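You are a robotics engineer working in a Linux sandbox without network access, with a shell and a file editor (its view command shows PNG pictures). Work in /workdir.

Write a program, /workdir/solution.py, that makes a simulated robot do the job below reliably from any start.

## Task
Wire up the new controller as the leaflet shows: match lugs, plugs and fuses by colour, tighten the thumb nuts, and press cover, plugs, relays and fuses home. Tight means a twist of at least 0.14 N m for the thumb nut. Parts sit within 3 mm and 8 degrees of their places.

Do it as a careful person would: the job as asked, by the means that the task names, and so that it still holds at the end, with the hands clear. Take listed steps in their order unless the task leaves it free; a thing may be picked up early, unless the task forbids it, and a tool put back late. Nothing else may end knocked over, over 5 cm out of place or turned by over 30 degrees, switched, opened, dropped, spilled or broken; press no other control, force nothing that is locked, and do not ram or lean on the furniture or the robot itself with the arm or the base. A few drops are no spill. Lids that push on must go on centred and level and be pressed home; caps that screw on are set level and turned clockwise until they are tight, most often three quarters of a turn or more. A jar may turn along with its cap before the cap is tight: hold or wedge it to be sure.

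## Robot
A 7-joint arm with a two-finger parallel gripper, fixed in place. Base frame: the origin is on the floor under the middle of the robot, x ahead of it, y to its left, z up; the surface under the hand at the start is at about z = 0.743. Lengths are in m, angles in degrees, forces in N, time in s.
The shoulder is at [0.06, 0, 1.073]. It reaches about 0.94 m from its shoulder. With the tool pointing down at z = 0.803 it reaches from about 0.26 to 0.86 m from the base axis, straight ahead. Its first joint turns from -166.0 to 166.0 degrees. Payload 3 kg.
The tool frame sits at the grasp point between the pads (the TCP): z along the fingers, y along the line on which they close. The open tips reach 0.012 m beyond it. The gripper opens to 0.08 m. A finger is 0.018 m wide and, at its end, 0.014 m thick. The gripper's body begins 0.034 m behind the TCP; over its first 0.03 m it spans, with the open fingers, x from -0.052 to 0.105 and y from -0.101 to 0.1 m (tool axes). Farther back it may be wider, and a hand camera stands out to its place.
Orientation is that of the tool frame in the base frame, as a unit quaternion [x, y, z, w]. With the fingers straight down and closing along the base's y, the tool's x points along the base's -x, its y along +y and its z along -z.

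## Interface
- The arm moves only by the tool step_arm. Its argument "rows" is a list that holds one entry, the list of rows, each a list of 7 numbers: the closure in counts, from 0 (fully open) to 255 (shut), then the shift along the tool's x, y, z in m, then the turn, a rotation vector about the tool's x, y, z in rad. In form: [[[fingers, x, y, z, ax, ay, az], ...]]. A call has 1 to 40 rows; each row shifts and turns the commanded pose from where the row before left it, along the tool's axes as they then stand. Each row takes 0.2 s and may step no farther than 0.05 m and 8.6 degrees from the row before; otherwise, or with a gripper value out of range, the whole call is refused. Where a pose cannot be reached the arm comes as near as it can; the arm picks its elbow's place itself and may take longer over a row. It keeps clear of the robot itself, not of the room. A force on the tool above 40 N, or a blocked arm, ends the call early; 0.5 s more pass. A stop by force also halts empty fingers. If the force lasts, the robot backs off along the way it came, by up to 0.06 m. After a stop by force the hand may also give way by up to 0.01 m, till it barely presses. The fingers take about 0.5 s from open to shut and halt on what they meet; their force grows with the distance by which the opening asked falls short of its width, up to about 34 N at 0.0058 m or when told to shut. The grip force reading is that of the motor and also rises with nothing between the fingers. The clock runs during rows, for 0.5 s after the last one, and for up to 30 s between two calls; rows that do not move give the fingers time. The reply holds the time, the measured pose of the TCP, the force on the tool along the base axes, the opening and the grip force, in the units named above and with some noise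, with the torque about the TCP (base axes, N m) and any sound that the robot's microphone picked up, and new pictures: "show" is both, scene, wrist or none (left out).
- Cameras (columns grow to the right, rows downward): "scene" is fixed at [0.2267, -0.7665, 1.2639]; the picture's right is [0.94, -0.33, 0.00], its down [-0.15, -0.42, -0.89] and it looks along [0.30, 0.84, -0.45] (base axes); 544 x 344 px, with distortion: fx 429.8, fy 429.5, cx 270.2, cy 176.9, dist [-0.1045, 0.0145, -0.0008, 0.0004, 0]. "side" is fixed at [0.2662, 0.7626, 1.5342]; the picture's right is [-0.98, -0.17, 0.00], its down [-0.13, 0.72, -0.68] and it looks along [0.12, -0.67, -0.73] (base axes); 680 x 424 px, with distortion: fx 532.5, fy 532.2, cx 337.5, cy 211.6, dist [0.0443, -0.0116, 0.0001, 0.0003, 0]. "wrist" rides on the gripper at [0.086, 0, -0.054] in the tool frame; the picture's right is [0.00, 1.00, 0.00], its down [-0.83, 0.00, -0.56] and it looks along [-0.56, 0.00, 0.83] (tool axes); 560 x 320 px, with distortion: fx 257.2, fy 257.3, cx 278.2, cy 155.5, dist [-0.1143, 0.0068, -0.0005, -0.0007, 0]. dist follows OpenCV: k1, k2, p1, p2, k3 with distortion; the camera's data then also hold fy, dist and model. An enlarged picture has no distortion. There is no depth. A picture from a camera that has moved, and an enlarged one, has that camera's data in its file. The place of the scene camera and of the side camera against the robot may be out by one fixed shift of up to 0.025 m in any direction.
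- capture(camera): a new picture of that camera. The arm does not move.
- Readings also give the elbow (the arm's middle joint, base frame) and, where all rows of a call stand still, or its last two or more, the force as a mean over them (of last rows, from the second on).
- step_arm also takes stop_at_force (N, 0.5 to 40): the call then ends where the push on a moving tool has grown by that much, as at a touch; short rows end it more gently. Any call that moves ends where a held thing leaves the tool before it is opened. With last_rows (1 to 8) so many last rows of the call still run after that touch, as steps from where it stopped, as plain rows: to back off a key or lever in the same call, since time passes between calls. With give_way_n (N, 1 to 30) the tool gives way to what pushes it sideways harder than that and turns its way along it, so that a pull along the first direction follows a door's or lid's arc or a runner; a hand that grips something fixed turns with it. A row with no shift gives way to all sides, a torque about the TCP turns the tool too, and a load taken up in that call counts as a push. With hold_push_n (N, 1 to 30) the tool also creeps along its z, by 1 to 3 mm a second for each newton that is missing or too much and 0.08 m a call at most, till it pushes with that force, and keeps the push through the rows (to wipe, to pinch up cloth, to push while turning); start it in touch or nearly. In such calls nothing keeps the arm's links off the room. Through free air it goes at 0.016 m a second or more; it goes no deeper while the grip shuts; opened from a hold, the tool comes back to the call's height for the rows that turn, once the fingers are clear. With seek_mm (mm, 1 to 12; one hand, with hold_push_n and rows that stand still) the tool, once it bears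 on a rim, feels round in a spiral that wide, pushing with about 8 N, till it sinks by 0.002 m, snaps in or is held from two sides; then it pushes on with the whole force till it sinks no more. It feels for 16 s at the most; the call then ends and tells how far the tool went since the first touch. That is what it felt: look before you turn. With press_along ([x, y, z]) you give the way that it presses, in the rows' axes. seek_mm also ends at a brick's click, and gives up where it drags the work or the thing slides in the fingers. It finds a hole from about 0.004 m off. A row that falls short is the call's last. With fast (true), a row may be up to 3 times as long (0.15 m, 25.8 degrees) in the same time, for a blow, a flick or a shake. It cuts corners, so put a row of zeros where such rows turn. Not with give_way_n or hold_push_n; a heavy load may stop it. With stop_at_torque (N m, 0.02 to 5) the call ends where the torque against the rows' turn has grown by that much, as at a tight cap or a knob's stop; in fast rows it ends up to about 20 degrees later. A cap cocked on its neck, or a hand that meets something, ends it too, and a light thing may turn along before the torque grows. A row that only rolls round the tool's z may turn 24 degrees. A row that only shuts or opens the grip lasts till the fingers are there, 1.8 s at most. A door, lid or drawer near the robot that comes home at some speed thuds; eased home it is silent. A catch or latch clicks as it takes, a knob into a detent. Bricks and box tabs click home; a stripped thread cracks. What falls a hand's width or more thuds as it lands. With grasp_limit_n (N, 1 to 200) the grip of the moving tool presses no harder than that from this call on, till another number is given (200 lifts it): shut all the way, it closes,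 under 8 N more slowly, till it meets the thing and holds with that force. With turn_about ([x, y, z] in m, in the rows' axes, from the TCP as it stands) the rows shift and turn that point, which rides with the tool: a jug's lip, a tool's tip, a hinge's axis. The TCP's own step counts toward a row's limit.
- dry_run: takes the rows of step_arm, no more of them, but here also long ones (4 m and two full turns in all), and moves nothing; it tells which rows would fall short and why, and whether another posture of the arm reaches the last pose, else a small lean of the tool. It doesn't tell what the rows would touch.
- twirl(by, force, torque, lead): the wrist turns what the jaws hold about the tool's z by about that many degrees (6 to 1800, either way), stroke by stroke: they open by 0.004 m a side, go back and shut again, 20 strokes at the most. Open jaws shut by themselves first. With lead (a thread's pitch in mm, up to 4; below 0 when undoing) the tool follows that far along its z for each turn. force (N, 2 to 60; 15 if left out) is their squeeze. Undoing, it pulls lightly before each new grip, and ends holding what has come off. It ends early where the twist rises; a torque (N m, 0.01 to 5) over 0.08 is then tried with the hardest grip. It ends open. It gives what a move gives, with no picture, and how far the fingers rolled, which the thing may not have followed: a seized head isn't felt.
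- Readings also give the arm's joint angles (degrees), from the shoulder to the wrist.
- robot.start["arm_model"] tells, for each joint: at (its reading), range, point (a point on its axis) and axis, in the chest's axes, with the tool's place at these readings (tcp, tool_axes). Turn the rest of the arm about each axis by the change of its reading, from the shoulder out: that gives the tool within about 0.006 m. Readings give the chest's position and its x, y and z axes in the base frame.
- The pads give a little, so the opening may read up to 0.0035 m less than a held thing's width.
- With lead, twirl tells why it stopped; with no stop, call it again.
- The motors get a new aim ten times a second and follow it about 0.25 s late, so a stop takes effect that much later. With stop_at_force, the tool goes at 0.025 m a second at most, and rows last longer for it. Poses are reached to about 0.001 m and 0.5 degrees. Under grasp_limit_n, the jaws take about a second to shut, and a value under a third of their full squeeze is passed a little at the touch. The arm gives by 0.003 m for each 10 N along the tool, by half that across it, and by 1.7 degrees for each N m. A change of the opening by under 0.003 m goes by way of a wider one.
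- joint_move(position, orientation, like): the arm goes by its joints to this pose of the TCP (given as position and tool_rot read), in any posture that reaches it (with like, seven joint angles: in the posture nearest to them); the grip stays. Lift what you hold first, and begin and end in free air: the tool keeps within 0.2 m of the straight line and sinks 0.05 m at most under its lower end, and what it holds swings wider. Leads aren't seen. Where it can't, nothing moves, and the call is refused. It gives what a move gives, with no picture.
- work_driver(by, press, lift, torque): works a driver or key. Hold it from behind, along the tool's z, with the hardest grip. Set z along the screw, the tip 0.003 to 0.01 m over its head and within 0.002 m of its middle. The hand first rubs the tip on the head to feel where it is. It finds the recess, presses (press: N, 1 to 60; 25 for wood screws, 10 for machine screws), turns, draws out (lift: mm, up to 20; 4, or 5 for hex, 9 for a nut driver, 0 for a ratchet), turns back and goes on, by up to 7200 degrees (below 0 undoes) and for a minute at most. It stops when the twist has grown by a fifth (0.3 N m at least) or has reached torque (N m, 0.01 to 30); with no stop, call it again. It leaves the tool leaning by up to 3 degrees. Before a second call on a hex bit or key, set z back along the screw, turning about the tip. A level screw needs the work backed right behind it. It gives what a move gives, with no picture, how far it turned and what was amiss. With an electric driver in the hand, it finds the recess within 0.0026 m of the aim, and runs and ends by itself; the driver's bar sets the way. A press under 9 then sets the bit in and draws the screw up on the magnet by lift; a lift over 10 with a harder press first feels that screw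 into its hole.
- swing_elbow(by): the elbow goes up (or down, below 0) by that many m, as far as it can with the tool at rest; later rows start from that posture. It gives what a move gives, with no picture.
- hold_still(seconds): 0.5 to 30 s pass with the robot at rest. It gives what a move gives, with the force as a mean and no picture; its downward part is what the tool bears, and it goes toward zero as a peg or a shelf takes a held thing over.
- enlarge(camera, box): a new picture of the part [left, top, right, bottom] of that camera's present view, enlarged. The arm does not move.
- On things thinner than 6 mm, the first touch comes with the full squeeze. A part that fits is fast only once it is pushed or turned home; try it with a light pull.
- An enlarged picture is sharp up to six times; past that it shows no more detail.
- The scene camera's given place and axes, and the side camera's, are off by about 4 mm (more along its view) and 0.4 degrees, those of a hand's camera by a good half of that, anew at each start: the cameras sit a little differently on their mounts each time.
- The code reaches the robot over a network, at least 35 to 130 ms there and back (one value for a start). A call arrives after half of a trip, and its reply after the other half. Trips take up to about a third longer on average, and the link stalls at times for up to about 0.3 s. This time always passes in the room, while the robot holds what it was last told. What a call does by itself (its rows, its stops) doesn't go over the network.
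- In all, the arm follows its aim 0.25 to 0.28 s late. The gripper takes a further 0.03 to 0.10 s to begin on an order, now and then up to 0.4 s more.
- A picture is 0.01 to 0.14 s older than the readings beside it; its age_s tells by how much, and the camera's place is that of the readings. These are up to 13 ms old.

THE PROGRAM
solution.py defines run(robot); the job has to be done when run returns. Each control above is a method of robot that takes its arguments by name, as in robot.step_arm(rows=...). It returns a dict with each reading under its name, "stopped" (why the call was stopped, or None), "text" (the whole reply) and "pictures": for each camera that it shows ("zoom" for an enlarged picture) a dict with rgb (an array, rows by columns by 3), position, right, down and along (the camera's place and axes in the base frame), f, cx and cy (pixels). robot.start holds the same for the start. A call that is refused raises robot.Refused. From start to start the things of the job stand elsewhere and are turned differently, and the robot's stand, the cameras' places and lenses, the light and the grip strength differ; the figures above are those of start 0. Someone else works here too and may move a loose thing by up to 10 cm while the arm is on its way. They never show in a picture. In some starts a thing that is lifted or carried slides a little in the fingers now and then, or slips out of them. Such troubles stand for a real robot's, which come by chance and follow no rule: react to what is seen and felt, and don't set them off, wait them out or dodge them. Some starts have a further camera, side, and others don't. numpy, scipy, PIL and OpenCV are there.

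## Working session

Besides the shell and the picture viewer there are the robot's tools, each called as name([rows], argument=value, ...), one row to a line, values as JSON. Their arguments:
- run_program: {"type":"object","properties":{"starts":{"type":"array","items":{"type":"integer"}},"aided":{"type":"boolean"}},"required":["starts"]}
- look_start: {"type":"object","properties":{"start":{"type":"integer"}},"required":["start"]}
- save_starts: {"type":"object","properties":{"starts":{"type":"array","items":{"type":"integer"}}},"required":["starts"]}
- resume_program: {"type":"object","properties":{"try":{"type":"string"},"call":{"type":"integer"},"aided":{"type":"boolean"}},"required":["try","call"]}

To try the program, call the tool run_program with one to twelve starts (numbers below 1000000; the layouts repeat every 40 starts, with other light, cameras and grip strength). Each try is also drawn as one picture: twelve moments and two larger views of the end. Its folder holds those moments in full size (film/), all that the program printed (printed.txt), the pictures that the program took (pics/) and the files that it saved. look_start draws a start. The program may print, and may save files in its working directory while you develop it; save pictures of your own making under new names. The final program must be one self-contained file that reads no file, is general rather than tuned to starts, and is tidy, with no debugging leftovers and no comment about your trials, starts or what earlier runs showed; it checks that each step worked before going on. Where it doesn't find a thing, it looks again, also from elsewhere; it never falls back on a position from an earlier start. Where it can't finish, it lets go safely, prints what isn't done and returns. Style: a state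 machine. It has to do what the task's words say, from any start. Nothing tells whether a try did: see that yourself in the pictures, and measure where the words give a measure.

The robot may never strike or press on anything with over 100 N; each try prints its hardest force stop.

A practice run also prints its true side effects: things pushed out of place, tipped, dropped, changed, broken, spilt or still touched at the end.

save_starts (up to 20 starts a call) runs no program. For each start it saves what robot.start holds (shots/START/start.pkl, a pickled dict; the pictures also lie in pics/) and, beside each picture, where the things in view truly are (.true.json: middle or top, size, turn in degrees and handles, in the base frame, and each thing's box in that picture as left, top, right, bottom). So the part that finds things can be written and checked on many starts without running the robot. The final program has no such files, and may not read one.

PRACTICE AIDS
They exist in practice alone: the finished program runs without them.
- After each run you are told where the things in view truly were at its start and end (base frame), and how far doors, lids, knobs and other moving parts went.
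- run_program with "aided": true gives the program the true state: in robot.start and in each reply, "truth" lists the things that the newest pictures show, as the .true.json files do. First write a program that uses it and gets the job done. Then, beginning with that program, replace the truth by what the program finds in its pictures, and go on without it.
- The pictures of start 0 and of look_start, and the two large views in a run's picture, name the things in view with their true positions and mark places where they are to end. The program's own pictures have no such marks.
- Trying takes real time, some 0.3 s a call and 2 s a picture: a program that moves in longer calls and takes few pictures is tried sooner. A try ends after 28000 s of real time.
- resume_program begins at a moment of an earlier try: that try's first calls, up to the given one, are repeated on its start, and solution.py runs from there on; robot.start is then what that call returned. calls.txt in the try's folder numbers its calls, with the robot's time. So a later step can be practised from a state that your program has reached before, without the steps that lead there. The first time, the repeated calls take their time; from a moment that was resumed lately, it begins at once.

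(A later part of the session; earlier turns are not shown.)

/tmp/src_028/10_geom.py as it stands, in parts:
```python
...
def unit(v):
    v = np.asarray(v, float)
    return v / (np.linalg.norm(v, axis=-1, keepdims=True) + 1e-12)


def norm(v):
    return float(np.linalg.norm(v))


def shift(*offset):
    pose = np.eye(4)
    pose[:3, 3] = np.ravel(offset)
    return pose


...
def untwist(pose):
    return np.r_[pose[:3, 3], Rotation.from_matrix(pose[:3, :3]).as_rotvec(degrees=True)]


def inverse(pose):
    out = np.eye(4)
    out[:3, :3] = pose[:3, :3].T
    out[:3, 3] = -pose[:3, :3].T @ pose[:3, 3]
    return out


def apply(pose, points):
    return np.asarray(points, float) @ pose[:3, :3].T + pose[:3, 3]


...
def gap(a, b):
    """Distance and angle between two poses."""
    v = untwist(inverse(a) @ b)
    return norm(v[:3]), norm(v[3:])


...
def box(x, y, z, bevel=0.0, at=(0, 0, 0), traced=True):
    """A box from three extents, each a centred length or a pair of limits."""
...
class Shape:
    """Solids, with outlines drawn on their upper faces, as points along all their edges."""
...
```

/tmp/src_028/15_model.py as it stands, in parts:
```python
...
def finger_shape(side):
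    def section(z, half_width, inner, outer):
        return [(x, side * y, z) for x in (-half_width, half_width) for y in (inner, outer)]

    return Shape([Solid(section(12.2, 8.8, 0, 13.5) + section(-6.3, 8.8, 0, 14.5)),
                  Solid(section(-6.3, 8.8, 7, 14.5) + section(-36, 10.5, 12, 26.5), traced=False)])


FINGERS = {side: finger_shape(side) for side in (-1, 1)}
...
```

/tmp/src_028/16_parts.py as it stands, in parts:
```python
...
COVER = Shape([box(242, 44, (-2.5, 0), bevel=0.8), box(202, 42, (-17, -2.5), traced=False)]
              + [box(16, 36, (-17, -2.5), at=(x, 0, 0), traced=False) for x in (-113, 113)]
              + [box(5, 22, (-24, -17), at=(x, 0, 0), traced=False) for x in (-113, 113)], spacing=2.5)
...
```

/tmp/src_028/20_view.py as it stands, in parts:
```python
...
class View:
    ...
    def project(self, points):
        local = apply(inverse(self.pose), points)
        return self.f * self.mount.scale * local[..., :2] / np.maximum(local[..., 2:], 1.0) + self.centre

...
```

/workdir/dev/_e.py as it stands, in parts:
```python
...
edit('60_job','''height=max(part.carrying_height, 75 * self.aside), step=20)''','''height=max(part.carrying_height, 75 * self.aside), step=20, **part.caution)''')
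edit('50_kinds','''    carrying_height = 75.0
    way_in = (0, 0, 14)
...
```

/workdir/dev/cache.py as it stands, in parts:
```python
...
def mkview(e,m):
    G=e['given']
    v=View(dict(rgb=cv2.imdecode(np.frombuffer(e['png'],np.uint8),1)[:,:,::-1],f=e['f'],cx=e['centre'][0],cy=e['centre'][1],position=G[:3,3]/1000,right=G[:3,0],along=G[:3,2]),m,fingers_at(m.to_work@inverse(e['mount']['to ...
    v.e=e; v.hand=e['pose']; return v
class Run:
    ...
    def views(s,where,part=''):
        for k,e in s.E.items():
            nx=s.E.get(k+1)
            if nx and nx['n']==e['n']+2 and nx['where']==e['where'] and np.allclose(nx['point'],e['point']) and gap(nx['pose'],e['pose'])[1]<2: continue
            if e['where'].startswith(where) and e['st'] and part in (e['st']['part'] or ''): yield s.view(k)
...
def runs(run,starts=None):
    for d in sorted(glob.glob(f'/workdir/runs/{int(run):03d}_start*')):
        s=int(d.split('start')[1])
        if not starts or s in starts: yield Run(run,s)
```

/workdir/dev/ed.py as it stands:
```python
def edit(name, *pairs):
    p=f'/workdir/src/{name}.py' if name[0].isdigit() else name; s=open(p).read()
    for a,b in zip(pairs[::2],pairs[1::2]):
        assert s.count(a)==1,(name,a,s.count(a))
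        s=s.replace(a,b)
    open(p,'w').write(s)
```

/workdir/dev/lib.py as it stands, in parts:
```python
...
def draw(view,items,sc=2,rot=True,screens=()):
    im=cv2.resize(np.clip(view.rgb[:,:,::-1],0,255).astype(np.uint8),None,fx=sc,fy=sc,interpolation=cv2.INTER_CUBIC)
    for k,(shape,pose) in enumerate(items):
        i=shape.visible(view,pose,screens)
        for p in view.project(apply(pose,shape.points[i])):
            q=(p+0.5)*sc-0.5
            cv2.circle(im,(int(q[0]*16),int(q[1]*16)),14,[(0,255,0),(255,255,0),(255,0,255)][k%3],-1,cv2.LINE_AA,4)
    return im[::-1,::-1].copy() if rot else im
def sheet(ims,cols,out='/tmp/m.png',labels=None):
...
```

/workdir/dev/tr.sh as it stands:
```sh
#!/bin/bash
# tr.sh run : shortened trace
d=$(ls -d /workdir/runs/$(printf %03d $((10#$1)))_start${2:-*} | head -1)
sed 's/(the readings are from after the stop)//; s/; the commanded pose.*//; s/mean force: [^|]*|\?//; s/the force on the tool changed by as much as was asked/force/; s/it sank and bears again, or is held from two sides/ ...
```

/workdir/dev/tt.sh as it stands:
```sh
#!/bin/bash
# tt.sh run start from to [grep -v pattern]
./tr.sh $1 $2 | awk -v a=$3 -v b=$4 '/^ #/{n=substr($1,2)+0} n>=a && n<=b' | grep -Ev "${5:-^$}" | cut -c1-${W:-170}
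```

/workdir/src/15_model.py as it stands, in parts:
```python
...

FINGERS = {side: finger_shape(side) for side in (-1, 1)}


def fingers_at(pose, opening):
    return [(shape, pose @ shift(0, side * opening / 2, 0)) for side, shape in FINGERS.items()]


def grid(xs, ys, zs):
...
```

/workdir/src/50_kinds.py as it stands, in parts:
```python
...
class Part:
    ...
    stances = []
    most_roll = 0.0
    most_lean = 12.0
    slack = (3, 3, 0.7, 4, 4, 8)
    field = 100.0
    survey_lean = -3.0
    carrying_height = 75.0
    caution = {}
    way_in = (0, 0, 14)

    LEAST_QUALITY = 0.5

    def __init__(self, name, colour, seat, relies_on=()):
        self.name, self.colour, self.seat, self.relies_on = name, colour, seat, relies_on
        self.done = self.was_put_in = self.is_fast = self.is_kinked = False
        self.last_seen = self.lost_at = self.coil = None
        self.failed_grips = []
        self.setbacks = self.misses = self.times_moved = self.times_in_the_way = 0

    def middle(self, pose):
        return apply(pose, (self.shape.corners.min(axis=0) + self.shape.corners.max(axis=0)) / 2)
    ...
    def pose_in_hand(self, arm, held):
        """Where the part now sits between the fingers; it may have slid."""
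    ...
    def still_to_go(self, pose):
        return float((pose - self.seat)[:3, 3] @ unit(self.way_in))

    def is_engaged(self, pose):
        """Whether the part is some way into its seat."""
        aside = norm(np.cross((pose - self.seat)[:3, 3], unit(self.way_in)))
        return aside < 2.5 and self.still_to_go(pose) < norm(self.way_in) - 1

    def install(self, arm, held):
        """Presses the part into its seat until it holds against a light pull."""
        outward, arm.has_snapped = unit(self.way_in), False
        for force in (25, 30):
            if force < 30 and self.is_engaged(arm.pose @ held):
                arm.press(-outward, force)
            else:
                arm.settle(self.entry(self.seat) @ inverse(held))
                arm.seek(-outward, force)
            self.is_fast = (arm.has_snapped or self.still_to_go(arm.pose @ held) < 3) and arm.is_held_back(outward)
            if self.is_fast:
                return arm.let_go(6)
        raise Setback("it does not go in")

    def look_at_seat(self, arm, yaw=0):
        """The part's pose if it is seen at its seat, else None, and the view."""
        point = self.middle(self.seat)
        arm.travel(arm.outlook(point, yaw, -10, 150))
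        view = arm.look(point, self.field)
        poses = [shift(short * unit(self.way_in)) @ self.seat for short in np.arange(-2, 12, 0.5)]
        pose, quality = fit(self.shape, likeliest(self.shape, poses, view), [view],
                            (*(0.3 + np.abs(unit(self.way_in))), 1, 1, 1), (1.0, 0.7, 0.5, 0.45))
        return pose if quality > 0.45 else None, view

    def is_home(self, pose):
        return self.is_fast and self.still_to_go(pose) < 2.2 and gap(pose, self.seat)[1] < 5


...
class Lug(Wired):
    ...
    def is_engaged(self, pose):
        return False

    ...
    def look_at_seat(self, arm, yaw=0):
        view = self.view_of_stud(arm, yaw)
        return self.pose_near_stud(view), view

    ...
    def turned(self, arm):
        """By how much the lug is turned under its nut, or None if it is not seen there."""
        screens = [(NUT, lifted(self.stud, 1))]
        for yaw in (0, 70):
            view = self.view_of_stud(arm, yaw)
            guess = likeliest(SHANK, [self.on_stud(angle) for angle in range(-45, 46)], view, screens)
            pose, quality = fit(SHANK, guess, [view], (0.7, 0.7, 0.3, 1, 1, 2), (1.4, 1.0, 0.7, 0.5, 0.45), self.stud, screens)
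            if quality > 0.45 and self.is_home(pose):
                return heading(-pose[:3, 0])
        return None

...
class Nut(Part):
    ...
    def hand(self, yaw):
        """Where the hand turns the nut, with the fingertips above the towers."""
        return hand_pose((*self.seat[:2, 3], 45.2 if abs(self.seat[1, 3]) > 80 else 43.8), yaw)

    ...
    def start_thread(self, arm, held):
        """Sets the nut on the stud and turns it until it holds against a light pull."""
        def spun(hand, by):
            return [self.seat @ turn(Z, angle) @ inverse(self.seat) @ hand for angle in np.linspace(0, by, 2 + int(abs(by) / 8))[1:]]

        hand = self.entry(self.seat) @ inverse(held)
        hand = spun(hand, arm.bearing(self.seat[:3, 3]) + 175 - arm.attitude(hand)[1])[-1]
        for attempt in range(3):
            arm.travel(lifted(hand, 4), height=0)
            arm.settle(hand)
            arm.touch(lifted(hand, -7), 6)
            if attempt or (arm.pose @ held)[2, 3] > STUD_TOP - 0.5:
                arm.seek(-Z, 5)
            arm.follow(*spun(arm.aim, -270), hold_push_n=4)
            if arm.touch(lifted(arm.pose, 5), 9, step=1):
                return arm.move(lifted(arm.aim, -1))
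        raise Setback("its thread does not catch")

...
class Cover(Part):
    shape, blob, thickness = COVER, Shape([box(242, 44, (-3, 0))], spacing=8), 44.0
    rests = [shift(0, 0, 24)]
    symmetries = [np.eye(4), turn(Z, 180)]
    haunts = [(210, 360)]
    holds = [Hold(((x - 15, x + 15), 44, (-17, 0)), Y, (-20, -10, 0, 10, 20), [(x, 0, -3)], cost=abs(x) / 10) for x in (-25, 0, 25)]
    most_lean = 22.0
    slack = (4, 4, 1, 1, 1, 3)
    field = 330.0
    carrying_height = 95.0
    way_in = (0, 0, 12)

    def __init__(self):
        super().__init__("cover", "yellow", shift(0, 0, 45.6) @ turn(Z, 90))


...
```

```bash
cd /workdir/dev; sed -n 770,816p ../runs/028_start147/trace.txt | cut -c1-190; cat replan.py | head -70; python - <<'EOF'
from cache import *
ims=[];lab=[]
for s in (147,133,141,140,146,135):
    R=Run(28,s)
    v=next(R.views('pose_in_hand','cover'))
    print(s,v.rgb.shape,v.f)
    im=v.rgb.astype(np.uint8).copy()
    for x in (10,15,18,20,25):
        p=v.project(apply(v.hand,[(x,-40,-35),(x,40,-35)])).astype(int)
        cv2.line(im,tuple(p[0]),tuple(p[1]),(255,0,0),1)
    ims.append(cv2.resize(im,(700,400))); lab.append(str(s))
sheet(ims,2,labels=lab)
EOF
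```

```text
== search cover (after call 522, cpu 40)
  #523 t920 travel<look_around p[143.6 361.3 233.9] y0 l3 d[-1.   1.3 -2.2] F[-0.6  0.4 -0.9] w27.9/0 
  #524 view 76 look_around<search at [210. 360.   5.]
  #525 view 77 identify<search at [185. 350.  21.]
   fit identify q1.00 at[186.5 350.2  20.9] x[ 0.98 -0.18  0.  ] z[-0.  0.  1.]
== plan cover (after call 525, cpu 41)
   route cost 1.3 w44/53 y-10 l-0 m27 -> seat y90 l-0 m54 coil None
== approach cover (after call 525, cpu 41)
  #526 t924 travel<approach p[186.6 350.5  73.7] y-10 l0 d[0.2 0.3 2.8] F[ 0.2 -0.1 -0.3] w52.7/0 
  #527 view 78 approach at [186. 350.   9.]
   fit approach q1.00 at[186.2 350.5  20.6] moved[-0.2  0.3 -0.3 -0.3 -0.   0. ]
   fit approach q1.00 at[186.6 350.3  20.5] moved[ 0.3 -0.2 -0.1  0.6 -0.1 -0. ]
== pick_up cover (after call 527, cpu 41)
  #528 t925 settle<reach_down p[184.7 351.1  39.9] y-10 l0 d[-1.9  0.8  0.2] F[ 0.1 -0.2  0.1] w52.7/0 
  #529 t926 settle<reach_down p[186.  350.4  40.2] y-10 l0 d[-0.6  0.1  0.6] F[-0.5 -0.1  0.1] w52.7/0 
  #530 t928 touch<reach_down p[186.2 350.7  19.8] y-10 l0 d[-0.3  0.4 -0.7] F[ 0.3 -0.5 -0.5] w52.7/0 
  #531 t930 pick_up p[186.3 350.8  20. ] y-10 l0 d[-0.2  0.5 -0.5] F[-0.1 -0.1  0.3] w43.7/41 mean force: [-0.07, -0.09, 0.27]
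  #532 t931 pick_up p[187.4 350.9  49.7] y-10 l0 d[ 0.9  0.6 -0.8] F[-0.3 -1.1 -1.1] w43.7/41 
  #533 t937 travel<carry p[-0.6  2.4 63.3] y90 l0 d[-0.5  2.7 -1.7] F[ 0.4  0.3 -0.2] w43.7/41 
  #534 view 79 pose_in_hand<carry at [-1.  3. 52.]
   fit fitted q0.80 at[-0.6  2.7 63.7] moved[-0.   0.  -0.1 -0.2  0.   0. ]
   fit fitted q0.81 at[-0.6  2.  63.7] moved[-0.  -0.2  0.8  1.8  0.   0. ]
   fit fitted q0.81 at[-0.6  2.  63.7] moved[-0. -0.  0.  0.  0.  0.]
   fit fitted q0.95 at[-0.6 -3.2 63.5] moved[-0.1 -1.   1.1  1.6 -0.1  0. ]
   fit fitted q0.94 at[-0.7 -4.1 63.6] moved[-0.  -1.   0.1  0.  -0.1 -0. ]
   fit fitted q0.79 at[-0.6  6.1 63.7] moved[-0.  -0.2  1.1  1.8  0.   0. ]
   fit fitted q0.79 at[-0.6  6.1 63.7] moved[-0. -0.  0.  0.  0.  0.]
   fit fitted q0.80 at[-0.6  3.4 63.7] moved[-0.  -0.2  0.9  1.8  0.   0. ]
   fit fitted q0.80 at[-0.6  3.4 63.7] moved[-0. -0.  0.  0.  0.  0.]
   fit fitted q0.80 at[-0.6  2.7 63.7] moved[-0.  -0.2  1.1  1.8  0.   0. ]
   fit fitted q0.80 at[-0.6  2.7 63.7] moved[-0. -0.  0.  0.  0.  0.]
   fit pose_in_hand q0.94 at[-0.7 -4.1 63.6] x[ 0.01  1.   -0.  ] z[-0.  0.  1.]
== put_in cover (after call 534, cpu 42)
  #535 t939 settle<install p[ 0.3  8.2 56. ] y90 l0 d[ 0.3  1.7 -1.4] F[ 0.4  0.6 -1.2] w43.7/41 
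  #536 t940 settle<install p[-0.3  6.2 57.2] y90 l1 d[-0.4 -0.3 -0.1] F[-0.3  0.3 -0.8] w43.7/41 
  #537 t947 press<seek p[ 0.  10.7 47.4] y90 l2 d[0. 0. 0.] F[-0.4  0.4  9.3] w43.7/41 mean force: [-0.44, 0.43, 9.34] | the tool went since the first touch: [-0.0004, 0.0051, -0.0056] | sto
  #538 t948 is_held_back<install p[-0.1 10.7 47.5] y90 l1 d[-0.1 -0.  -1.6] F[ 0.9 -0.1 -4.9] w43.7/41 mean force: [0.92, -0.11, -4.86]
  #539 t950 let_go<install p[ 0.  10.7 47.6] y90 l1 d[0.1 0.  0.1] F[ 0.1 -0.1  0.1] w49.7/0 mean force: [0.07, -0.08, 0.11]
  #540 t951 let_go<install p[-0.1 10.9 79.9] y90 l1 d[0.  0.2 2.4] F[ 0.  -0.1  0.2] w49.7/0 
== check cover (after call 540, cpu 42)
  #541 t954 travel<look_at_seat p[  5.9   1.8 119.2] y-0 l10 d[-0.2  1.8  2.2] F[ 0.4 -0.1  0.5] w49.7/0 
  #542 view 80 look_at_seat<looks_home at [ 0.  0. 34.]
   fit look_at_seat q0.86 at[ 0.2  0.  48.7] moved[ 0.2  0.   0.1 -0.8  1.9  0.2]
  #543 t957 travel<look_at_seat p[  3.3   5.5 118.5] y70 l10 d[ 1.3 -0.3  1.5] F[-0.1  0.6 -0.1] w49.7/0 
  #544 view 81 look_at_seat<looks_home at [ 0.  0. 34.]
   fit look_at_seat q0.89 at[-0.5  0.  49.6] moved[-0.5  0.   0.5 -1.8 -0.2 -0.3]
cover: it is not home yet
"""replan.py run start:call ... : redo survey + plan at the plan state at/before that call"""
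from lib import *
def allparts():
    lugs=[Lug(c) for c in STUDS]
    return {p.name:p for p in lugs+[Nut(l,[l]) for l in lugs]+[Cover()]+[Plug(c) for c in PLUG_SOCKETS]+[Relay(0),Relay(1)]+[Fuse(c) for c in FUSE_HOLDERS]}
class FakeRobot: pass
def fakearm(L,V):
    r=FakeRobot(); r.start=dict(L[0]['start']); r.start['pictures']['wrist']['rgb']=np.zeros(L[0]['shape'],np.uint8)
    a=Arm(r); a.mount=V[0].mount; return a
def scenery(done=()): return [(BOARD,np.eye(4)),(TRAY,np.eye(4))]+[(p.shape,p.seat) for p in done if not isinstance(p,Lug)]
def terrain_pic(T,c,half=90,size=300):
    i,j=T.cells(c); h=np.maximum(T.loose,T.fixed); h=np.pad(h,half)[j:j+2*half,i:i+2*half]
    return cv2.resize(cv2.applyColorMap(np.clip((h+3)*7,0,255).astype(np.uint8),cv2.COLORMAP_TURBO),(size,size),interpolation=0).transpose(1,0,2)[::-1,::-1].copy()
def top_pic(v,c,half=90,size=300,z=3):
    P=Plan((c[0],c[1],z),half,2*half/size)
    return (v.sample(v.project(P.points))*v.shows(P.points)[...,None])[:size,:size,::-1].astype(np.uint8).transpose(1,0,2)[::-1,::-1].copy()
def mark(im,c,g,half=90):
    s=im.shape[0]/(2*half)
    for side in (-1,1):
        q=apply(g.hand,rectangle(17.6,sorted((side*g.opening/2,side*(g.opening/2+13.5))),12.2))
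        cv2.polylines(im,[np.int32((half-(q[:,1::-1]-c[1::-1]))*s)],True,(255,255,255),1)
def describe(arm,r):
    if not r: return None
    g=r.grip; h=r.goal.pose@inverse(g.held); f=lambda h:f"y{arm.attitude(h)[1]:.0f} l{lean_of(h)*(1 if h[2,0]>=0 else -1):.0f} m{arm.margin(h):.0f}"
    return f"cost {r.cost:.1f} w{g.width:.0f}/{g.opening:.0f} {f(g.hand)} -> {'seat' if r.goal.is_seat else np.round(r.goal.pose[:3,3])} {f(h)}"
if __name__=='__main__':
  ims=[];lab=[]
  for a in sys.argv[2:]:
    s,n=map(int,a.split(':')); d=f'/workdir/runs/{int(sys.argv[1]):03d}_start{s}'; L=readlog(d); V=logviews(d)
    st=[e for e in L if e['kind']=='state' and e['state']=='plan' and e['n']<=n][-1]; P=allparts(); part=P[st['part']]; pose=st['partpose']
    W=[v for v in V if v.e['n']<=st['n']]; wide=[v for v in W if v.e['where'].startswith('look_around')][-1]; close=[W[-1]]
    if 'views' in st: wide=V[st['wide']]; close=[V[k] for k in st['views']]; part.coil=st['coil']
    T=Terrain(); T.furnish([P[k] for k in st['done']],None)
    T.survey([wide,*close],part.shape,pose); arm=fakearm(L,V); pl=Planner(arm,T,part); r=pl.best_route(pose,st.get('aside',False))
    print(a,part.name,np.round(untwist(pose)),len(pl.grips(pose)),describe(arm,r))
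    c=pose[:3,3]; t=terrain_pic(T,c,70,200); p=top_pic(wide,c,70,200)
    if r: mark(t,c,r[1],70); mark(p,c,r[1],70)
    ims.append(np.hstack([p,t])); lab.append(a)
  sheet(ims,3,labels=lab)
147 (318, 560, 3) 177.3
133 (318, 560, 3) 177.3
141 (318, 560, 3) 177.3
140 (318, 560, 3) 177.3
146 (318, 560, 3) 177.3
135 (318, 560, 3) 177.3
```

View /tmp/m.png

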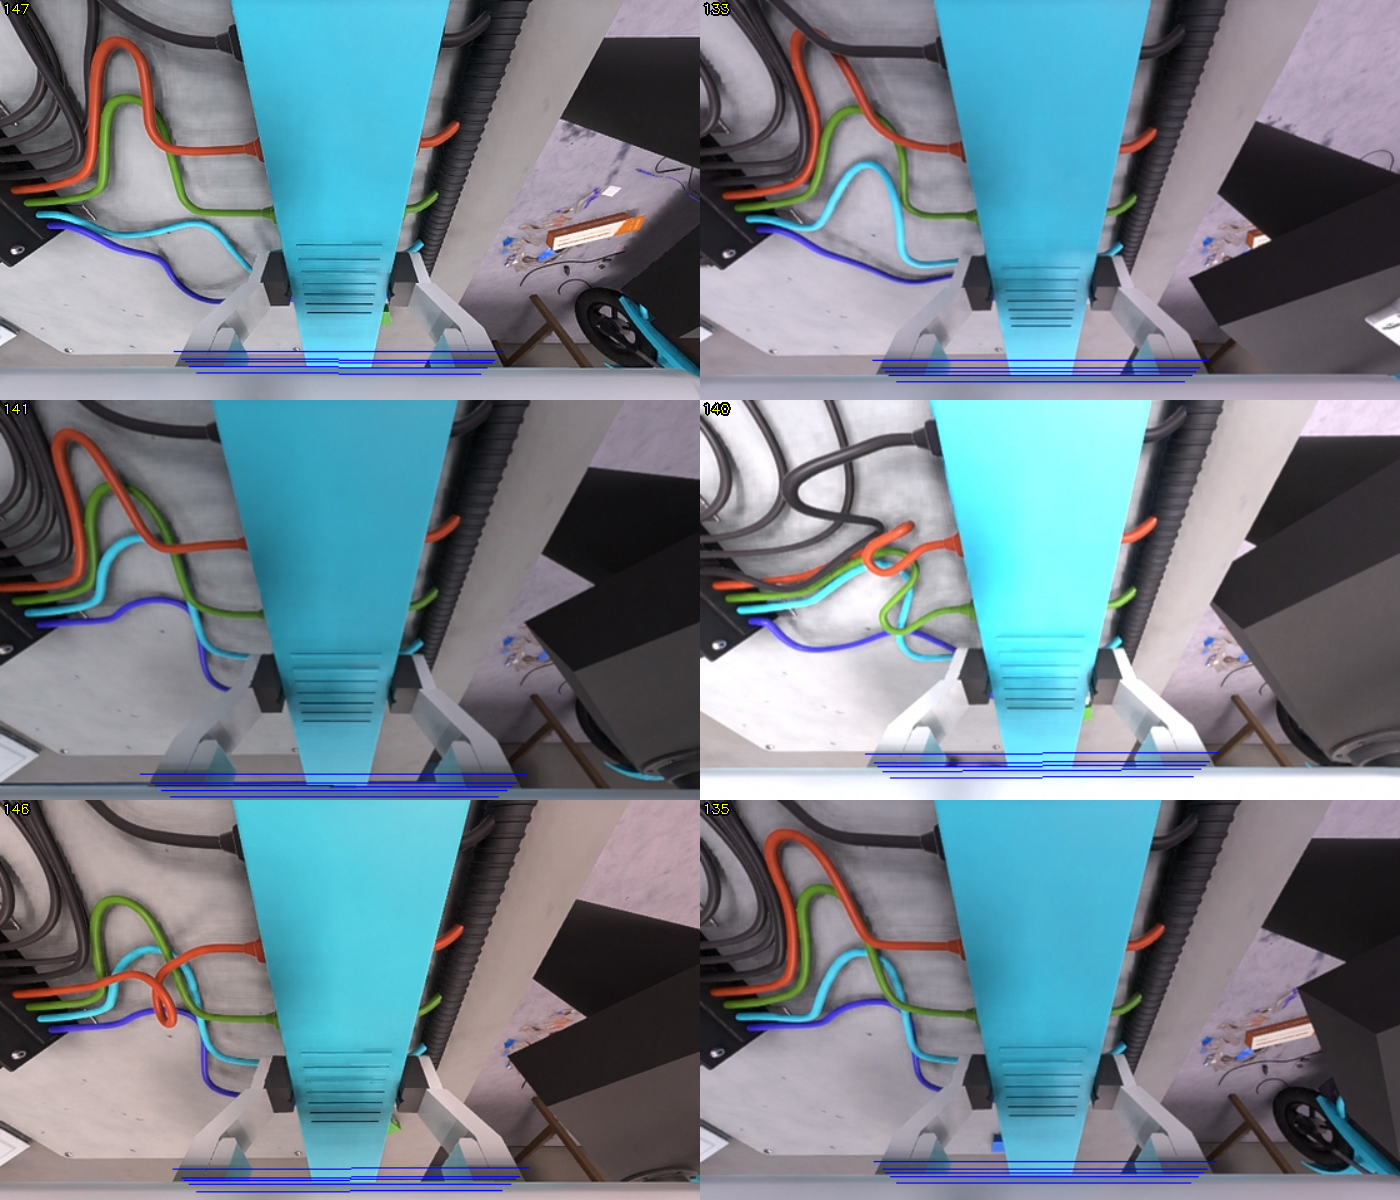

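```bash
cd /workdir/dev; W=230 ./tt.sh 28 140 598 622 'fit|view'; echo; W=230 ./tt.sh 28 146 503 530 'fit|view'
```

```text
 #598 t1059 touch<reach_down p[300.4 362.7 22.4] y-22 l0 d[-0.7 -0.2 1.1] F[-0.3 -0.4 0.2] w53.3/0 
 #599 t1061 pick_up p[300.5 362.7 22.2] y-22 l0 d[-0.7 -0.2 0.9] F[-0.1 -0.1 0.3] w43.8/23 
 #600 t1062 pick_up p[300.5 362.4 51.5] y-22 l0 d[-0.7 -0.4 0.2] F[-1. -1.6 -0.6] w43.8/23 
 #601 t1068 travel<carry p[-2.1 -0.2 67.4] y90 l0 d[-2.1 0.4 0.8] F[-0.5 -0.4 -0.9] w43.8/24 
== put_in cover (after call 602, cpu 42)
 #603 t1070 settle<install p[-2.4 1.2 61.5] y90 l1 d[-2.3 1.1 2.4] F[-0.6 -0. -0.7] w43.8/23 
 #604 t1071 settle<install p[0.5 0.2 58.7] y90 l1 d[0.6 0. -0.4] F[-0.2 -0.1 -1. ] w43.8/24 
 #605 t1074 press<seek p[-0. -0.3 47.4] y90 l0 d[0. 0. 0.] F[-1.7 0.1 6. ] w43.8/24 went: [-0.0004, -0.0002, -0.0007] | stop 8: sank
 #606 t1075 is_held_back<install p[0.3 -0.3 48.2] y90 l0 d[0.3 0. -0.4] F[-3.2 0.3 1.4] w43.8/23 
 #607 t1076 is_held_back<install p[0.2 0. 48.3] y90 l0 d[0.2 0.4 -0.9] F[-2. -1.4 0.5] w43.8/23 
 #608 t1078 is_held_back<install p[0.2 0.2 49.2] y90 l0 d[0.2 0.5 -0.5] F[-0.2 0. -0.4] w43.8/23 
 #609 t1079 settle<install p[0.1 -1.1 58. ] y90 l1 d[0.2 -1.1 -1.1] F[0.6 0. -0.5] w43.8/23 
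 #610 t1080 settle<install p[-0.2 -0.7 59.4] y90 l1 d[-0.1 -0.7 0.3] F[-1.1 0.2 -0.6] w43.8/23 
 #611 t1082 press<seek p[-0.4 -0.1 46.5] y90 l0 d[0. 0. 0.] F[-1. -0.1 6.3] w43.8/23 went: [-0.0006, 0.0, -0.0012] | stop 8: sank
 #612 t1084 is_held_back<install p[0.1 -0.3 47.8] y90 l0 d[0.5 -0.2 0. ] F[-0. 0.1 -0.1] w43.8/22 
 #613 t1085 is_held_back<install p[0.1 -0.3 47.8] y90 l0 d[0.4 -0.1 -0.4] F[-0.2 -0.2 -0.2] w43.8/23 
 #614 t1087 is_held_back<install p[0.2 -0.3 49. ] y90 l0 d[0.6 -0.1 0.4] F[-0.1 -0.1 -0.6] w43.8/23 
cover: it does not go in
== recover cover (after call 614, cpu 42)
 #615 t1088 recover p[-0.5 0. 61.2] y90 l0 d[-0.8 0.2 0.2] F[0.4 0.4 -0.8] w43.8/23 
 #616 t1090 travel<carry p[-1.1 -0.3 66.4] y90 l0 d[-1.1 -0.4 -0.7] F[0.2 -0.6 -0.7] w43.8/23 
== put_in cover (after call 617, cpu 43)
 #618 t1092 settle<install p[-0.2 0.2 58.8] y90 l0 d[0. 0.1 0.6] F[-0.1 0.4 0.1] w43.8/24 
 #619 t1094 press<seek p[0.1 -0.4 46.3] y90 l0 d[0. 0. 0.] F[-1. -0.9 5. ] w43.8/23 went: [0.0, -0.0002, -0.0008] | stop 8: sank
 #620 t1096 is_held_back<install p[-0. -0.3 46.6] y90 l0 d[-0.1 0.1 -0.8] F[0.4 0.3 -2.5] w43.8/23 heard: snap
 #621 t1097 let_go<install p[0.1 -0.2 47.6] y90 l0 d[0.1 0.1 1. ] F[0. 0.2 -0.4] w49.9/0 
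 #622 t1098 let_go<install p[0.8 -0.1 78.3] y90 l0 d[0.8 0.3 1.7] F[-0.9 -0.1 0.2] w49.9/0 
== check cover (after call 622, cpu 43)

 #503 t922 settle<reach_down p[165.1 324.1 39.5] y-3 l0 d[-0.1 0.8 0.5] F[-0. 0.1 -0.6] w53.4/0 
 #504 t923 settle<reach_down p[164.1 323.4 39.4] y-4 l0 d[-1.3 -0. 0.4] F[0.3 0.7 0.7] w53.4/0 
 #505 t924 settle<reach_down p[164.8 324.3 39.5] y-4 l0 d[-0.5 1. 0.5] F[-0.4 -0.8 0.3] w53.4/0 
 #506 t926 touch<reach_down p[164.9 322.9 19.2] y-4 l0 d[-0.3 -0.4 -0.7] F[0.4 -0.4 0.4] w53.4/0 
 #507 t928 pick_up p[165.1 322.9 19.6] y-4 l0 d[-0.2 -0.4 -0.3] F[-0. 0.1 -0.1] w43.6/25 
 #508 t929 pick_up p[164.6 323.4 50.7] y-4 l0 d[-0.7 0. 0.8] F[-0.1 0.4 -0.8] w43.6/25 
 #509 t935 travel<carry p[-1.4 -0.1 65.4] y90 l0 d[-1.4 0.1 0.1] F[-0.4 0.5 -0.7] w43.6/25 
== put_in cover (after call 510, cpu 46)
 #511 t937 settle<install p[-1. -0.7 56.7] y90 l1 d[-0.8 -0.4 0.1] F[-0.8 0.4 -0.4] w43.6/25 
 #512 t938 settle<install p[-0.3 0. 56.6] y90 l1 d[-0.1 0.3 0.1] F[-0.6 -0.3 -0.9] w43.6/25 
 #513 t940 press<seek p[0.1 -1. 44.4] y90 l0 d[0. 0. 0.] F[-1.8 -0.7 6.8] w43.6/25 went: [0.0002, -0.0005, -0.0059] | stop 8: sank
 #514 t942 is_held_back<install p[0.3 -0.8 45.9] y90 l0 d[0.1 0.1 0.1] F[-0.2 -0.1 0.1] w43.6/25 
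 #515 t943 is_held_back<install p[-0. -1. 46.8] y90 l0 d[-0.1 -0. 0.6] F[-0.2 0.3 -0.7] w43.6/25 
 #516 t944 settle<install p[-0.1 0.7 55.7] y90 l1 d[0.1 0.9 -0.8] F[0.2 -0.4 -0.8] w43.6/25 
 #517 t945 settle<install p[0.8 -0.1 55.6] y90 l1 d[0.9 0.3 -0.9] F[-0.4 -0.6 -1.6] w43.6/25 
 #518 t946 settle<install p[-0. -0.7 56.9] y90 l1 d[0.2 -0.4 0.3] F[-0.4 1. -0.9] w43.6/25 
 #519 t949 press<seek p[0.3 -0.7 44.4] y90 l0 d[0. 0. 0.] F[-1.1 -0.3 6.7] w43.6/25 went: [-0.0001, -0.0001, -0.0008] | stop 8: sank
 #520 t950 is_held_back<install p[0.3 -0.8 44.5] y90 l0 d[0.1 -0.1 -1.2] F[-1.6 2.2 -1.4] w43.6/25 heard: snap
 #521 t952 is_held_back<install p[0.3 -0.8 44.5] y90 l0 d[0.1 -0.1 -1.6] F[-1.2 2.6 -5.1] w43.6/25 
 #522 t953 let_go<install p[0.5 -0.8 44.5] y90 l0 d[0.1 0. 0. ] F[0. 0. -0.1] w49.9/0 
 #523 t955 let_go<install p[1. 0.4 75.6] y90 l0 d[0.6 1.2 1.1] F[-0.8 -0.1 -0.4] w49.9/0 
== check cover (after call 523, cpu 46)
 #524 t958 travel<look_at_seat p[5.6 0.3 118.5] y0 l10 d[-0.5 0.3 1.5] F[-0.6 -0.3 -1. ] w49.9/0 
== search white plug (after call 525, cpu 46)
 #526 t961 travel<look_around p[213.8 -202.1 242. ] y0 l26 d[-1. -2.1 3.1] F[0.5 -0.6 -0.5] w49.9/0 
 #529 t962 look<identify p[214. -201.9 242.2] y0 l26 d[-0.8 -1.9 3.3] F[-0. 0.1 -0.3] w49.9/0 
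== plan white plug (after call 530, cpu 47)
 route cost 2.4 w20/29 y73 l0 m56 -> seat y-0 l-0 m55 coil -73
== approach white plug (after call 530, cpu 47)
```

```bash
cd /workdir/dev; python - <<'EOF'
from cache import *
for R in runs(28):
    o=[]
    for i,e in enumerate(R.L):
        if e['kind']=='move' and e['kw'].get('hold_push_n',0)>20:
            nx=[x for x in R.L[i:i+3] if x['kind']=='move']
            sn=any('snap' in str(x['reply'].get('heard')) for x in nx)
            o.append(f"{e['st']['part'].replace(' ','')[:7]}{'s' if 'seek_mm' in e['kw'] else 'p'} {norm(e['reply']['wrist_force']):.0f}{'*' if sn else ''}")
    print(R.start,' | '.join(o))
R=Run(28,140)
for e in R.L:
    if e['kind']=='move' and e['n'] in (611,): print(e['reply']['text'])
EOF
```

```text
133 covers 9 | covers 9 | covers 6 | covers 10 | covers 10 | covers 8 | covers 2 | whitepls 3* | orangeps 1* | purpleps 3* | relay1s 2* | relay2s 1* | greenfus 2* | orangefs 3*
134 covers 2* | whitepls 2* | orangeps 2* | purpleps 2* | relay1s 4* | relay2s 3* | greenfus 2* | orangefs 1*
135 covers 4* | whitepls 1* | orangeps 2* | purpleps 3* | relay1s 2* | relay2s 3* | greenfus 1* | orangefs 2*
140 covers 1 | covers 1 | covers 1* | orangeps 2* | purpleps 3* | relay1s 2* | relay2s 1* | greenfus 1* | orangefs 2*
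141 covers 0* | whitepls 3* | orangeps 2* | purpleps 3* | relay1s 1* | relay2s 1* | greenfus 1* | orangefs 1*
143 covers 0* | whitepls 1* | orangeps 2* | purpleps 1* | relay1s 1* | relay2s 1* | greenfus 3* | orangefs 1*
144 covers 1* | whitepls 2* | orangeps 2* | purpleps 2* | relay1s 2* | relay2s 1* | greenfus 0* | orangefs 1*
145 covers 2* | whitepls 2* | orangeps 1* | purpleps 1* | relay1s 2* | relay2s 3* | greenfus 1* | orangefs 1*
146 covers 1 | covers 1* | whitepls 1* | orangeps 2* | purpleps 2* | relay1s 3* | relay2s 3* | greenfus 1* | orangefs 2*
147 covers 1 | coverp 26 | covers 4 | covers 1 | covers 1 | covers 9 | covers 2 | covers 2 | coverp 27 | covers 1 | covers 1 | covers 1 | whitepls 2* | orangeps 3* | purpleps 2* | relay1s 3* | relay2s 1* | greenfus 1* | orangefs 2*
148 covers 2* | whitepls 2* | orangeps 1* | purpleps 2* | relay1s 3* | relay2s 1* | greenfus 2* | orangefs 0*
151 covers 1* | whitepls 2* | orangeps 2* | purpleps 3* | relay1s 4* | relay2s 4* | greenfus 2* | orangefs 0*
clock: 1082.5
position: [0.3004, 0.3002, 0.7891]
tool_rot: [0.924, -0.384, -0.003, 0.001]
wrist_force: [-0.7, 0.3, -0.4]
mean force: [-0.62, -0.78, 6.27]
torque: [-0.02, -0.03, -0.01]
width: 0.0438
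finger_force: 22.8
joint angles: [34.7, 13.8, 12.7, 156.8, -15.5, 10.3, -72.5]
elbow: [0.1737, 0.1012, 1.3605]
joints allow a turn about the tool's z of: [250.0, -170.0]
the tool went since the first touch: [-0.0006, 0.0, -0.0012]
chest position: [0.0003, 0.0001, 1.0731]
chest axes: [[1.0, 0.0, 0.0], [0.0, 1.0, 0.0], [0.0, 0.0, 1.0]]
stops so far: 5, the hardest at 40 N
stopped in row 8: it sank and bears again, or is held from two sides; the commanded pose is now the measured one
```

```bash
cd /workdir/dev; cat ed.py; python - <<'EOF'
from ed import *
edit('15_model','''FINGERS = {side: finger_shape(side) for side in (-1, 1)}


def fingers_at(pose, opening):
    return [(shape, pose @ shift(0, side * opening / 2, 0)) for side, shape in FINGERS.items()]
''','''FINGERS = {side: finger_shape(side) for side in (-1, 1)}
PALM = Shape([box((-52, 22), 202, (-100, -35), traced=False)])


def hand_shapes(pose, opening):
    return [(PALM, pose)] + [(shape, pose @ shift(0, side * opening / 2, 0)) for side, shape in FINGERS.items()]
''')
edit('30_arm','fingers_at(','hand_shapes(')
edit('50_kinds','''    way_in = (0, 0, 14)

    LEAST''','''    way_in = (0, 0, 14)
    side_play = [0]
    check_yaws = (0, 70)

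    LEAST''',
'for force in (25, 30):','for force in (25, 28, 30):',
'''        poses = [shift(short * unit(self.way_in)) @ self.seat for short in np.arange(-2, 12, 0.5)]
''','''        poses = [shift(short * unit(self.way_in) + aside * Y) @ self.seat
                 for aside in self.side_play for short in np.arange(-2, 12, 0.5)]
''',
'''        return self.is_fast and self.still_to_go(pose) < 2.2 and gap(pose, self.seat)[1] < 5
''','''        return self.is_fast and self.is_engaged(pose) and self.still_to_go(pose) < 2.2 and gap(pose, self.seat)[1] < 5
''',
'''    way_in = (0, 0, 12)

    def __init__(self):''','''    way_in = (0, 0, 12)
    side_play = np.linspace(-15, 15, 61)
    check_yaws = (0, 12)

    def __init__(self):''')
edit('60_job','''        for yaw in (0, 70):
            pose, view = self.part.look_at_seat''','''        for yaw in self.part.check_yaws:
            pose, view = self.part.look_at_seat''')
EOF
grep -ln fingers_at *.py | xargs sed -i 's/fingers_at/hand_shapes/g'; cat lib.py | head -30
python - <<'EOF'
from cache import *
part=Cover()
for R in runs(28):
    o=[]
    for v in R.views('pose_in_hand','cover'):
        st=v.e['st']
        class A: pose=v.hand; look=staticmethod(lambda *a:v)
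        held=part.pose_in_hand(A,st['held']); o.append(str(np.round(untwist(held@inverse(st['held'])),1)[[0,2,4]]))
    print(R.start,'hand',' '.join(o))
    o=[]
    for v in R.views('look_at_seat','cover'):
        class A: pose=v.hand; look=staticmethod(lambda *a:v); travel=outlook=staticmethod(lambda *a:0)
        if abs(v.hand[1,0])>0.5: continue
        p,_=part.look_at_seat(A); o.append(str(None if p is None else np.round((p-part.seat)[:3,3],1)))
    print('   seat',' '.join(o))
EOF
```

```text
def edit(name, *pairs):
    p=f'/workdir/src/{name}.py' if name[0].isdigit() else name; s=open(p).read()
    for a,b in zip(pairs[::2],pairs[1::2]):
        assert s.count(a)==1,(name,a,s.count(a))
        s=s.replace(a,b)
    open(p,'w').write(s)
import glob,json,sys,os
for f in sorted(glob.glob('/workdir/src/*.py')):
    exec(compile(open(f).read(),f,'exec'))
def load(f,mount,screens=()):
    j=json.load(open(f[:-3]+'json')); j['rgb']=cv2.imread(f)[:,:,::-1]
    v=View(j,mount,screens); v.name=f; return v
def draw(view,items,sc=2,rot=True,screens=()):
    im=cv2.resize(np.clip(view.rgb[:,:,::-1],0,255).astype(np.uint8),None,fx=sc,fy=sc,interpolation=cv2.INTER_CUBIC)
    for k,(shape,pose) in enumerate(items):
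        i=shape.visible(view,pose,screens)
        for p in view.project(apply(pose,shape.points[i])):
            q=(p+0.5)*sc-0.5
            cv2.circle(im,(int(q[0]*16),int(q[1]*16)),14,[(0,255,0),(255,255,0),(255,0,255)][k%3],-1,cv2.LINE_AA,4)
    return im[::-1,::-1].copy() if rot else im
def sheet(ims,cols,out='/tmp/m.png',labels=None):
    h=max(i.shape[0] for i in ims);w=max(i.shape[1] for i in ims)
    M=np.zeros(((len(ims)+cols-1)//cols*h,cols*w,3),np.uint8)
    for k,i in enumerate(ims):
        if i.ndim==2: i=cv2.cvtColor(i,cv2.COLOR_GRAY2BGR)
        i=np.ascontiguousarray(i)
        if labels:
            cv2.putText(i,str(labels[k]),(2,13),0,0.45,(0,0,0),3);cv2.putText(i,str(labels[k]),(2,13),0,0.45,(0,255,255),1)
        M[k//cols*h:k//cols*h+i.shape[0],k%cols*w:k%cols*w+i.shape[1]]=i
    cv2.imwrite(out,M)
import pickle
np.set_printoptions(suppress=True,precision=2,linewidth=170)
def rundir(n): return sorted(glob.glob(f'/workdir/runs/{int(n):03d}_*'))[0]
def readlog(d):
    if not isinstance(d,str) or d.isdigit(): d=rundir(d)
    L=[]
133 hand [ 0.   1.3 -0. ] [-0.7 -0.5  6.4] [-1.4  0.1  7.9] [0.  0.1 0. ] [-0.  -0.7  0. ]
   seat [-0.3 11.  -0.2]
134 hand [ 0.1  0.2 -0.1]
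   seat [0.2 0.5 0.3]
135 hand [-0.   0.1  0.1]
   seat [ 0.3 -0.4  0. ]
140 hand [-0.   0.4  0.2] [ 0.  -0.9 -0.1]
   seat [ 0.2 -0.5  0.3]
141 hand [-0.1  0.2  1. ]
   seat [0.4 0.9 0.1]
143 hand [ 0.   1.  -0.1]
   seat [0.2 0.9 0. ]
144 hand [-0.   0.1  0.1]
   seat [ 0.2 -0.   0. ]
145 hand [-0.   0.9  0.1]
   seat [ 0.3 -0.5 -0. ]
146 hand [-0.  -0.7  0.1]
   seat [ 0.3 -1.   0.1]
147 hand [-0.   0.1  0.2] [ 0.1 -0.  -1. ] [-0.   0.3  0.1] [-0.2 -0.4  2.4] [-0.4 -0.1  2.7] [-0.1 -0.3  1.2] [-0.3 -0.4  2.2]
   seat [0.3 9.6 2.8] [0.1 7.1 1.4] [0.2 8.5 1.2] [0.1 8.6 2.2]
148 hand [-0.5 -0.2 -0.1]
   seat [ 0.4 -0.5 -0. ]
151 hand [-0.  -0.1 -0.3]
   seat [ 0.2 -0.5  0. ]
```

```bash
cd /workdir/dev; python - <<'EOF'
from cache import *
part=Cover(); ims=[];lab=[]
for R in runs(28,(133,146,147,141)):
    for v in list(R.views('look_at_seat','cover'))[:1]:
        class A: pose=v.hand; look=staticmethod(lambda *a:v); travel=outlook=staticmethod(lambda *a:0)
        p,_=part.look_at_seat(A)
        ims.append(draw(v,[(COVER,p)],1,False)); lab.append(str(R.start))
sheet(ims,2,labels=lab)
EOF
```

```text
(no output)
```

View /tmp/m.png

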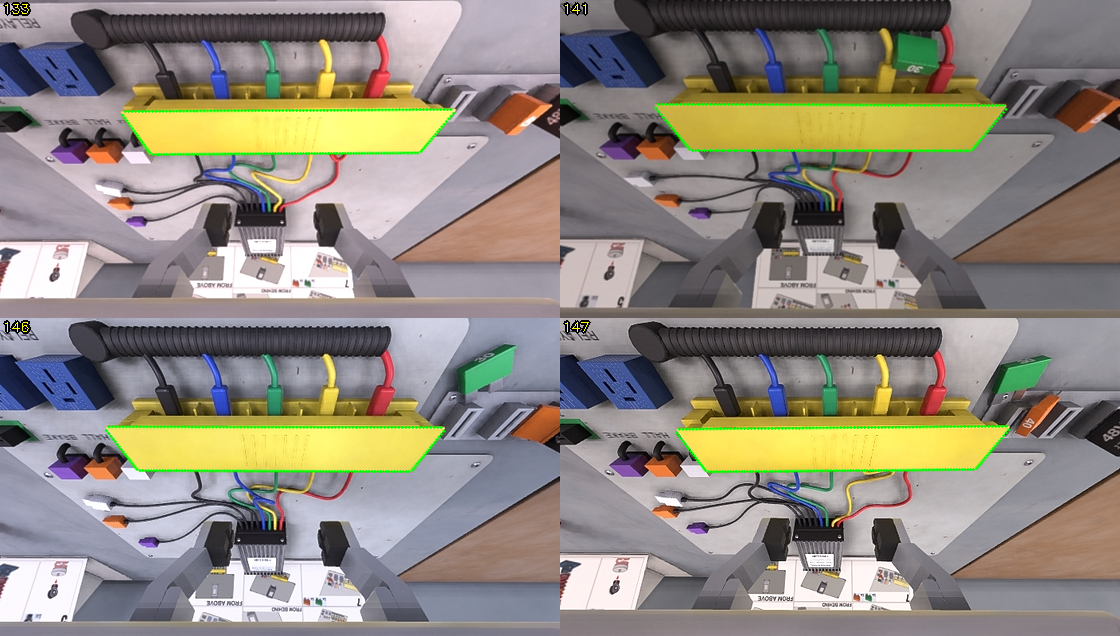

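```bash
cd /workdir/dev; ls ../runs/028_start133 ../runs | head -40; python - <<'EOF'
from cache import *
part=Cover(); 
for R in runs(28):
    v=list(R.views('look_at_seat'))[-1]
    class A: pose=v.hand; look=staticmethod(lambda *a:v); travel=outlook=staticmethod(lambda *a:0)
    if norm(v.e['point'][:2])>1: print(R.start,'last is not cover'); continue
    p,_=part.look_at_seat(A); print(R.start,v.e['n'],None if p is None else np.round((p-part.seat)[:3,3],1))
EOF
```

```text
../runs:
002_start1
004_start0
005_start0
006_start0
007_start1
008_start2
008_start3
008_start4
008_start5
009_start1
010_start0
010_start16
010_start17
010_start18
010_start19
010_start22
010_start29
010_start3
010_start30
010_start32
010_start4
010_start9
011_start32
012_start32
013_start0
014_start0
015_start0
016_start1
017_start1
018_start1
019_start1
020_start0
020_start16
020_start18
020_start19
020_start22
020_start29
020_start3
020_start30
133 829 [-0.  11.5 -0.7]
134 795 None
135 765 None
140 969 None
141 770 None
143 900 None
144 810 None
145 1085 None
146 776 [-0.1 -1.5 -1.8]
147 last is not cover
148 793 None
151 735 None
```

```bash
cd /workdir/dev; ls -la ../runs/028_start133 | head -20; ls ../runs/028_start133/film | head -30; du -sh ../runs; df -h /workdir | tail -1; python - <<'EOF'
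from cache import *
part=Cover(); 
for R in runs(28):
    v=list(R.views('look_at_seat'))[-1]; v.screens=v.screens[:5]
    class A: pose=v.hand; look=staticmethod(lambda *a:v); travel=outlook=staticmethod(lambda *a:0)
    if norm(v.e['point'][:2])>1: print(R.start,'last is not cover'); continue
    p,_=part.look_at_seat(A); print(R.start,v.e['n'],None if p is None else np.round((p-part.seat)[:3,3],1))
EOF
```

```text
total 17144
drwxr-xr-x  4 agent agent     4096 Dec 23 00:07 .
drwxr-xr-x 84 agent agent     4096 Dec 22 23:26 ..
-rw-r--r--  1 agent agent    17437 Jan  1  1970 calls.txt
drwxr-xr-x  2 agent agent     4096 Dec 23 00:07 film
-rw-r--r--  1 agent agent  1607376 Jan  1  1970 film.png
-rw-r--r--  1 agent agent 15640775 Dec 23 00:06 log.pkl
drwxr-xr-x  2 agent agent    12288 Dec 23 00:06 pics
-rw-r--r--  1 agent agent        0 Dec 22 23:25 printed.txt
-rw-r--r--  1 agent agent   117230 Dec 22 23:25 solution.py
-rw-r--r--  1 agent agent   130390 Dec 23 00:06 trace.txt
00_0s.png
01_36s.png
02_107s.png
03_168s.png
04_251s.png
05_385s.png
06_540s.png
07_829s.png
08_971s.png
09_1146s.png
10_1424s.png
11_1618s.png
3.3G	../runs
/dev/vda        252G  4.9G   77G   6% /
133 829 [-0.4 11.5 -0.4]
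134 795 [ 0.2 -0.4  0.2]
135 765 [ 0.2 -0.9  0.1]
140 969 [ 0.2 -0.4 -0.3]
141 770 [0.4 0.9 0.1]
143 900 [0.4 1.  0.2]
144 810 [ 0.3  0.4 -0.1]
145 1085 [ 0.1 -0.9 -0.1]
146 776 [ 0.4 -1.4  0.1]
147 last is not cover
148 793 [ 0.4 -0.5  0.1]
151 735 [ 0.3 -0.4 -0.1]
```

```bash
cd /workdir/dev; W=150 ./tt.sh 28 140 624 667 'travel|look<' | head -60; python - <<'EOF'
from cache import *
R=Run(28,140); ims=[];lab=[]
print(apply(R.m.to_work,(532,223,750)))
for v in list(R.views('','white plug'))[:6]:
    ims.append(draw(v,[],1,False)); lab.append(str(v.e['n']))
sheet(ims,2,labels=lab)
EOF
```

```text
 #624 view 84 look_at_seat<looks_home at [0. 0. 34.]
 fit look_at_seat q0.98 at[0.4 -0. 45.6] moved[0.4 -0. -0. 0. 0.6 0. ]
== search white plug (after call 624, cpu 44)
 #626 view 85 look_around<search at [160. -200. 5.]
 #627 view 86 identify<identify at [123. 6. 6.]
 fit identify q0.18 at[123.4 6.9 6.4] x[-0.81 -0.58 -0. ] z[-0. 0. 1.]
 #629 view 87 look_around<search at [160. -200. 5.]
 #630 view 88 identify<identify at [65. 10. 6.]
 fit identify q0.19 at[61.8 0.7 6.4] x[0.34 0.94 -0.02] z[-0.01 0.02 1. ]
 #632 view 89 look_around<search at [-30. -260. 5.]
 #634 view 90 look_around<search at [-30. -30. 5.]
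 #636 view 91 look_around<search at [-30. 200. 5.]
 #639 view 92 look_around<search at [-30. 430. 5.]
 #640 view 93 identify<identify at [-6. 187. 3.]
 fit identify q0.00 at[-5.6 186.6 3.4] x[0.03 -1. -0. ] z[-0. -0. 1.]
 #642 view 94 look_around<search at [130. -260. 5.]
 #644 view 95 look_around<search at [130. -30. 5.]
 #645 view 96 identify<identify at [122. 7. 6.]
 fit identify q0.31 at[115.5 -0.8 6.4] x[0.86 0.5 0.03] z[-0.01 -0.05 1. ]
 #647 view 97 views_from_around<identify at [116. 3. 6.]
 #649 view 98 views_from_around<identify at [116. 3. 6.]
 fit any_pose_in q0.29 at[118.6 1. 5. ] x[-0.8 -0.59 0.07] z[0.53 -0.65 0.55]
 fit any_pose_in q0.00 at[118.6 1. 5. ] x[-0.8 -0.59 0.07] z[0.53 -0.65 0.55]
 fit identify q0.00 at[121.5 6.8 6.4] x[-0.81 -0.59 0. ] z[0. 0. 1.]
 #652 view 99 look_around<search at [130. 200. 5.]
 #653 view 100 identify<identify at [123. 16. 6.]
 fit identify q0.10 at[116.5 7.6 6.5] x[0.84 0.53 0.01] z[-0.01 -0. 1. ]
 #655 view 101 look_around<search at [130. 430. 5.]
 #657 view 102 look_around<search at [280. -260. 5.]
 #659 view 103 look_around<search at [280. -30. 5.]
 #661 view 104 look_around<search at [280. 200. 5.]
 #663 view 105 look_around<search at [280. 430. 5.]
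 #666 view 106 identify<identify at [341. 245. 6.]
 fit identify q0.32 at[339.9 245.6 6.4] x[-1. -0. -0.01] z[-0.01 0. 1. ]
white plug: it is nowhere to be seen
== recover white plug (after call 666, cpu 47)
 #667 t1151 let_go<let_go_safely p[223.7 429.1 239.9] y0 l0 d[-3. -0.9 0.6] F[-0. -0.1 0.2] w49.9/0 
[ 108.89 -218.43    7.36]
```

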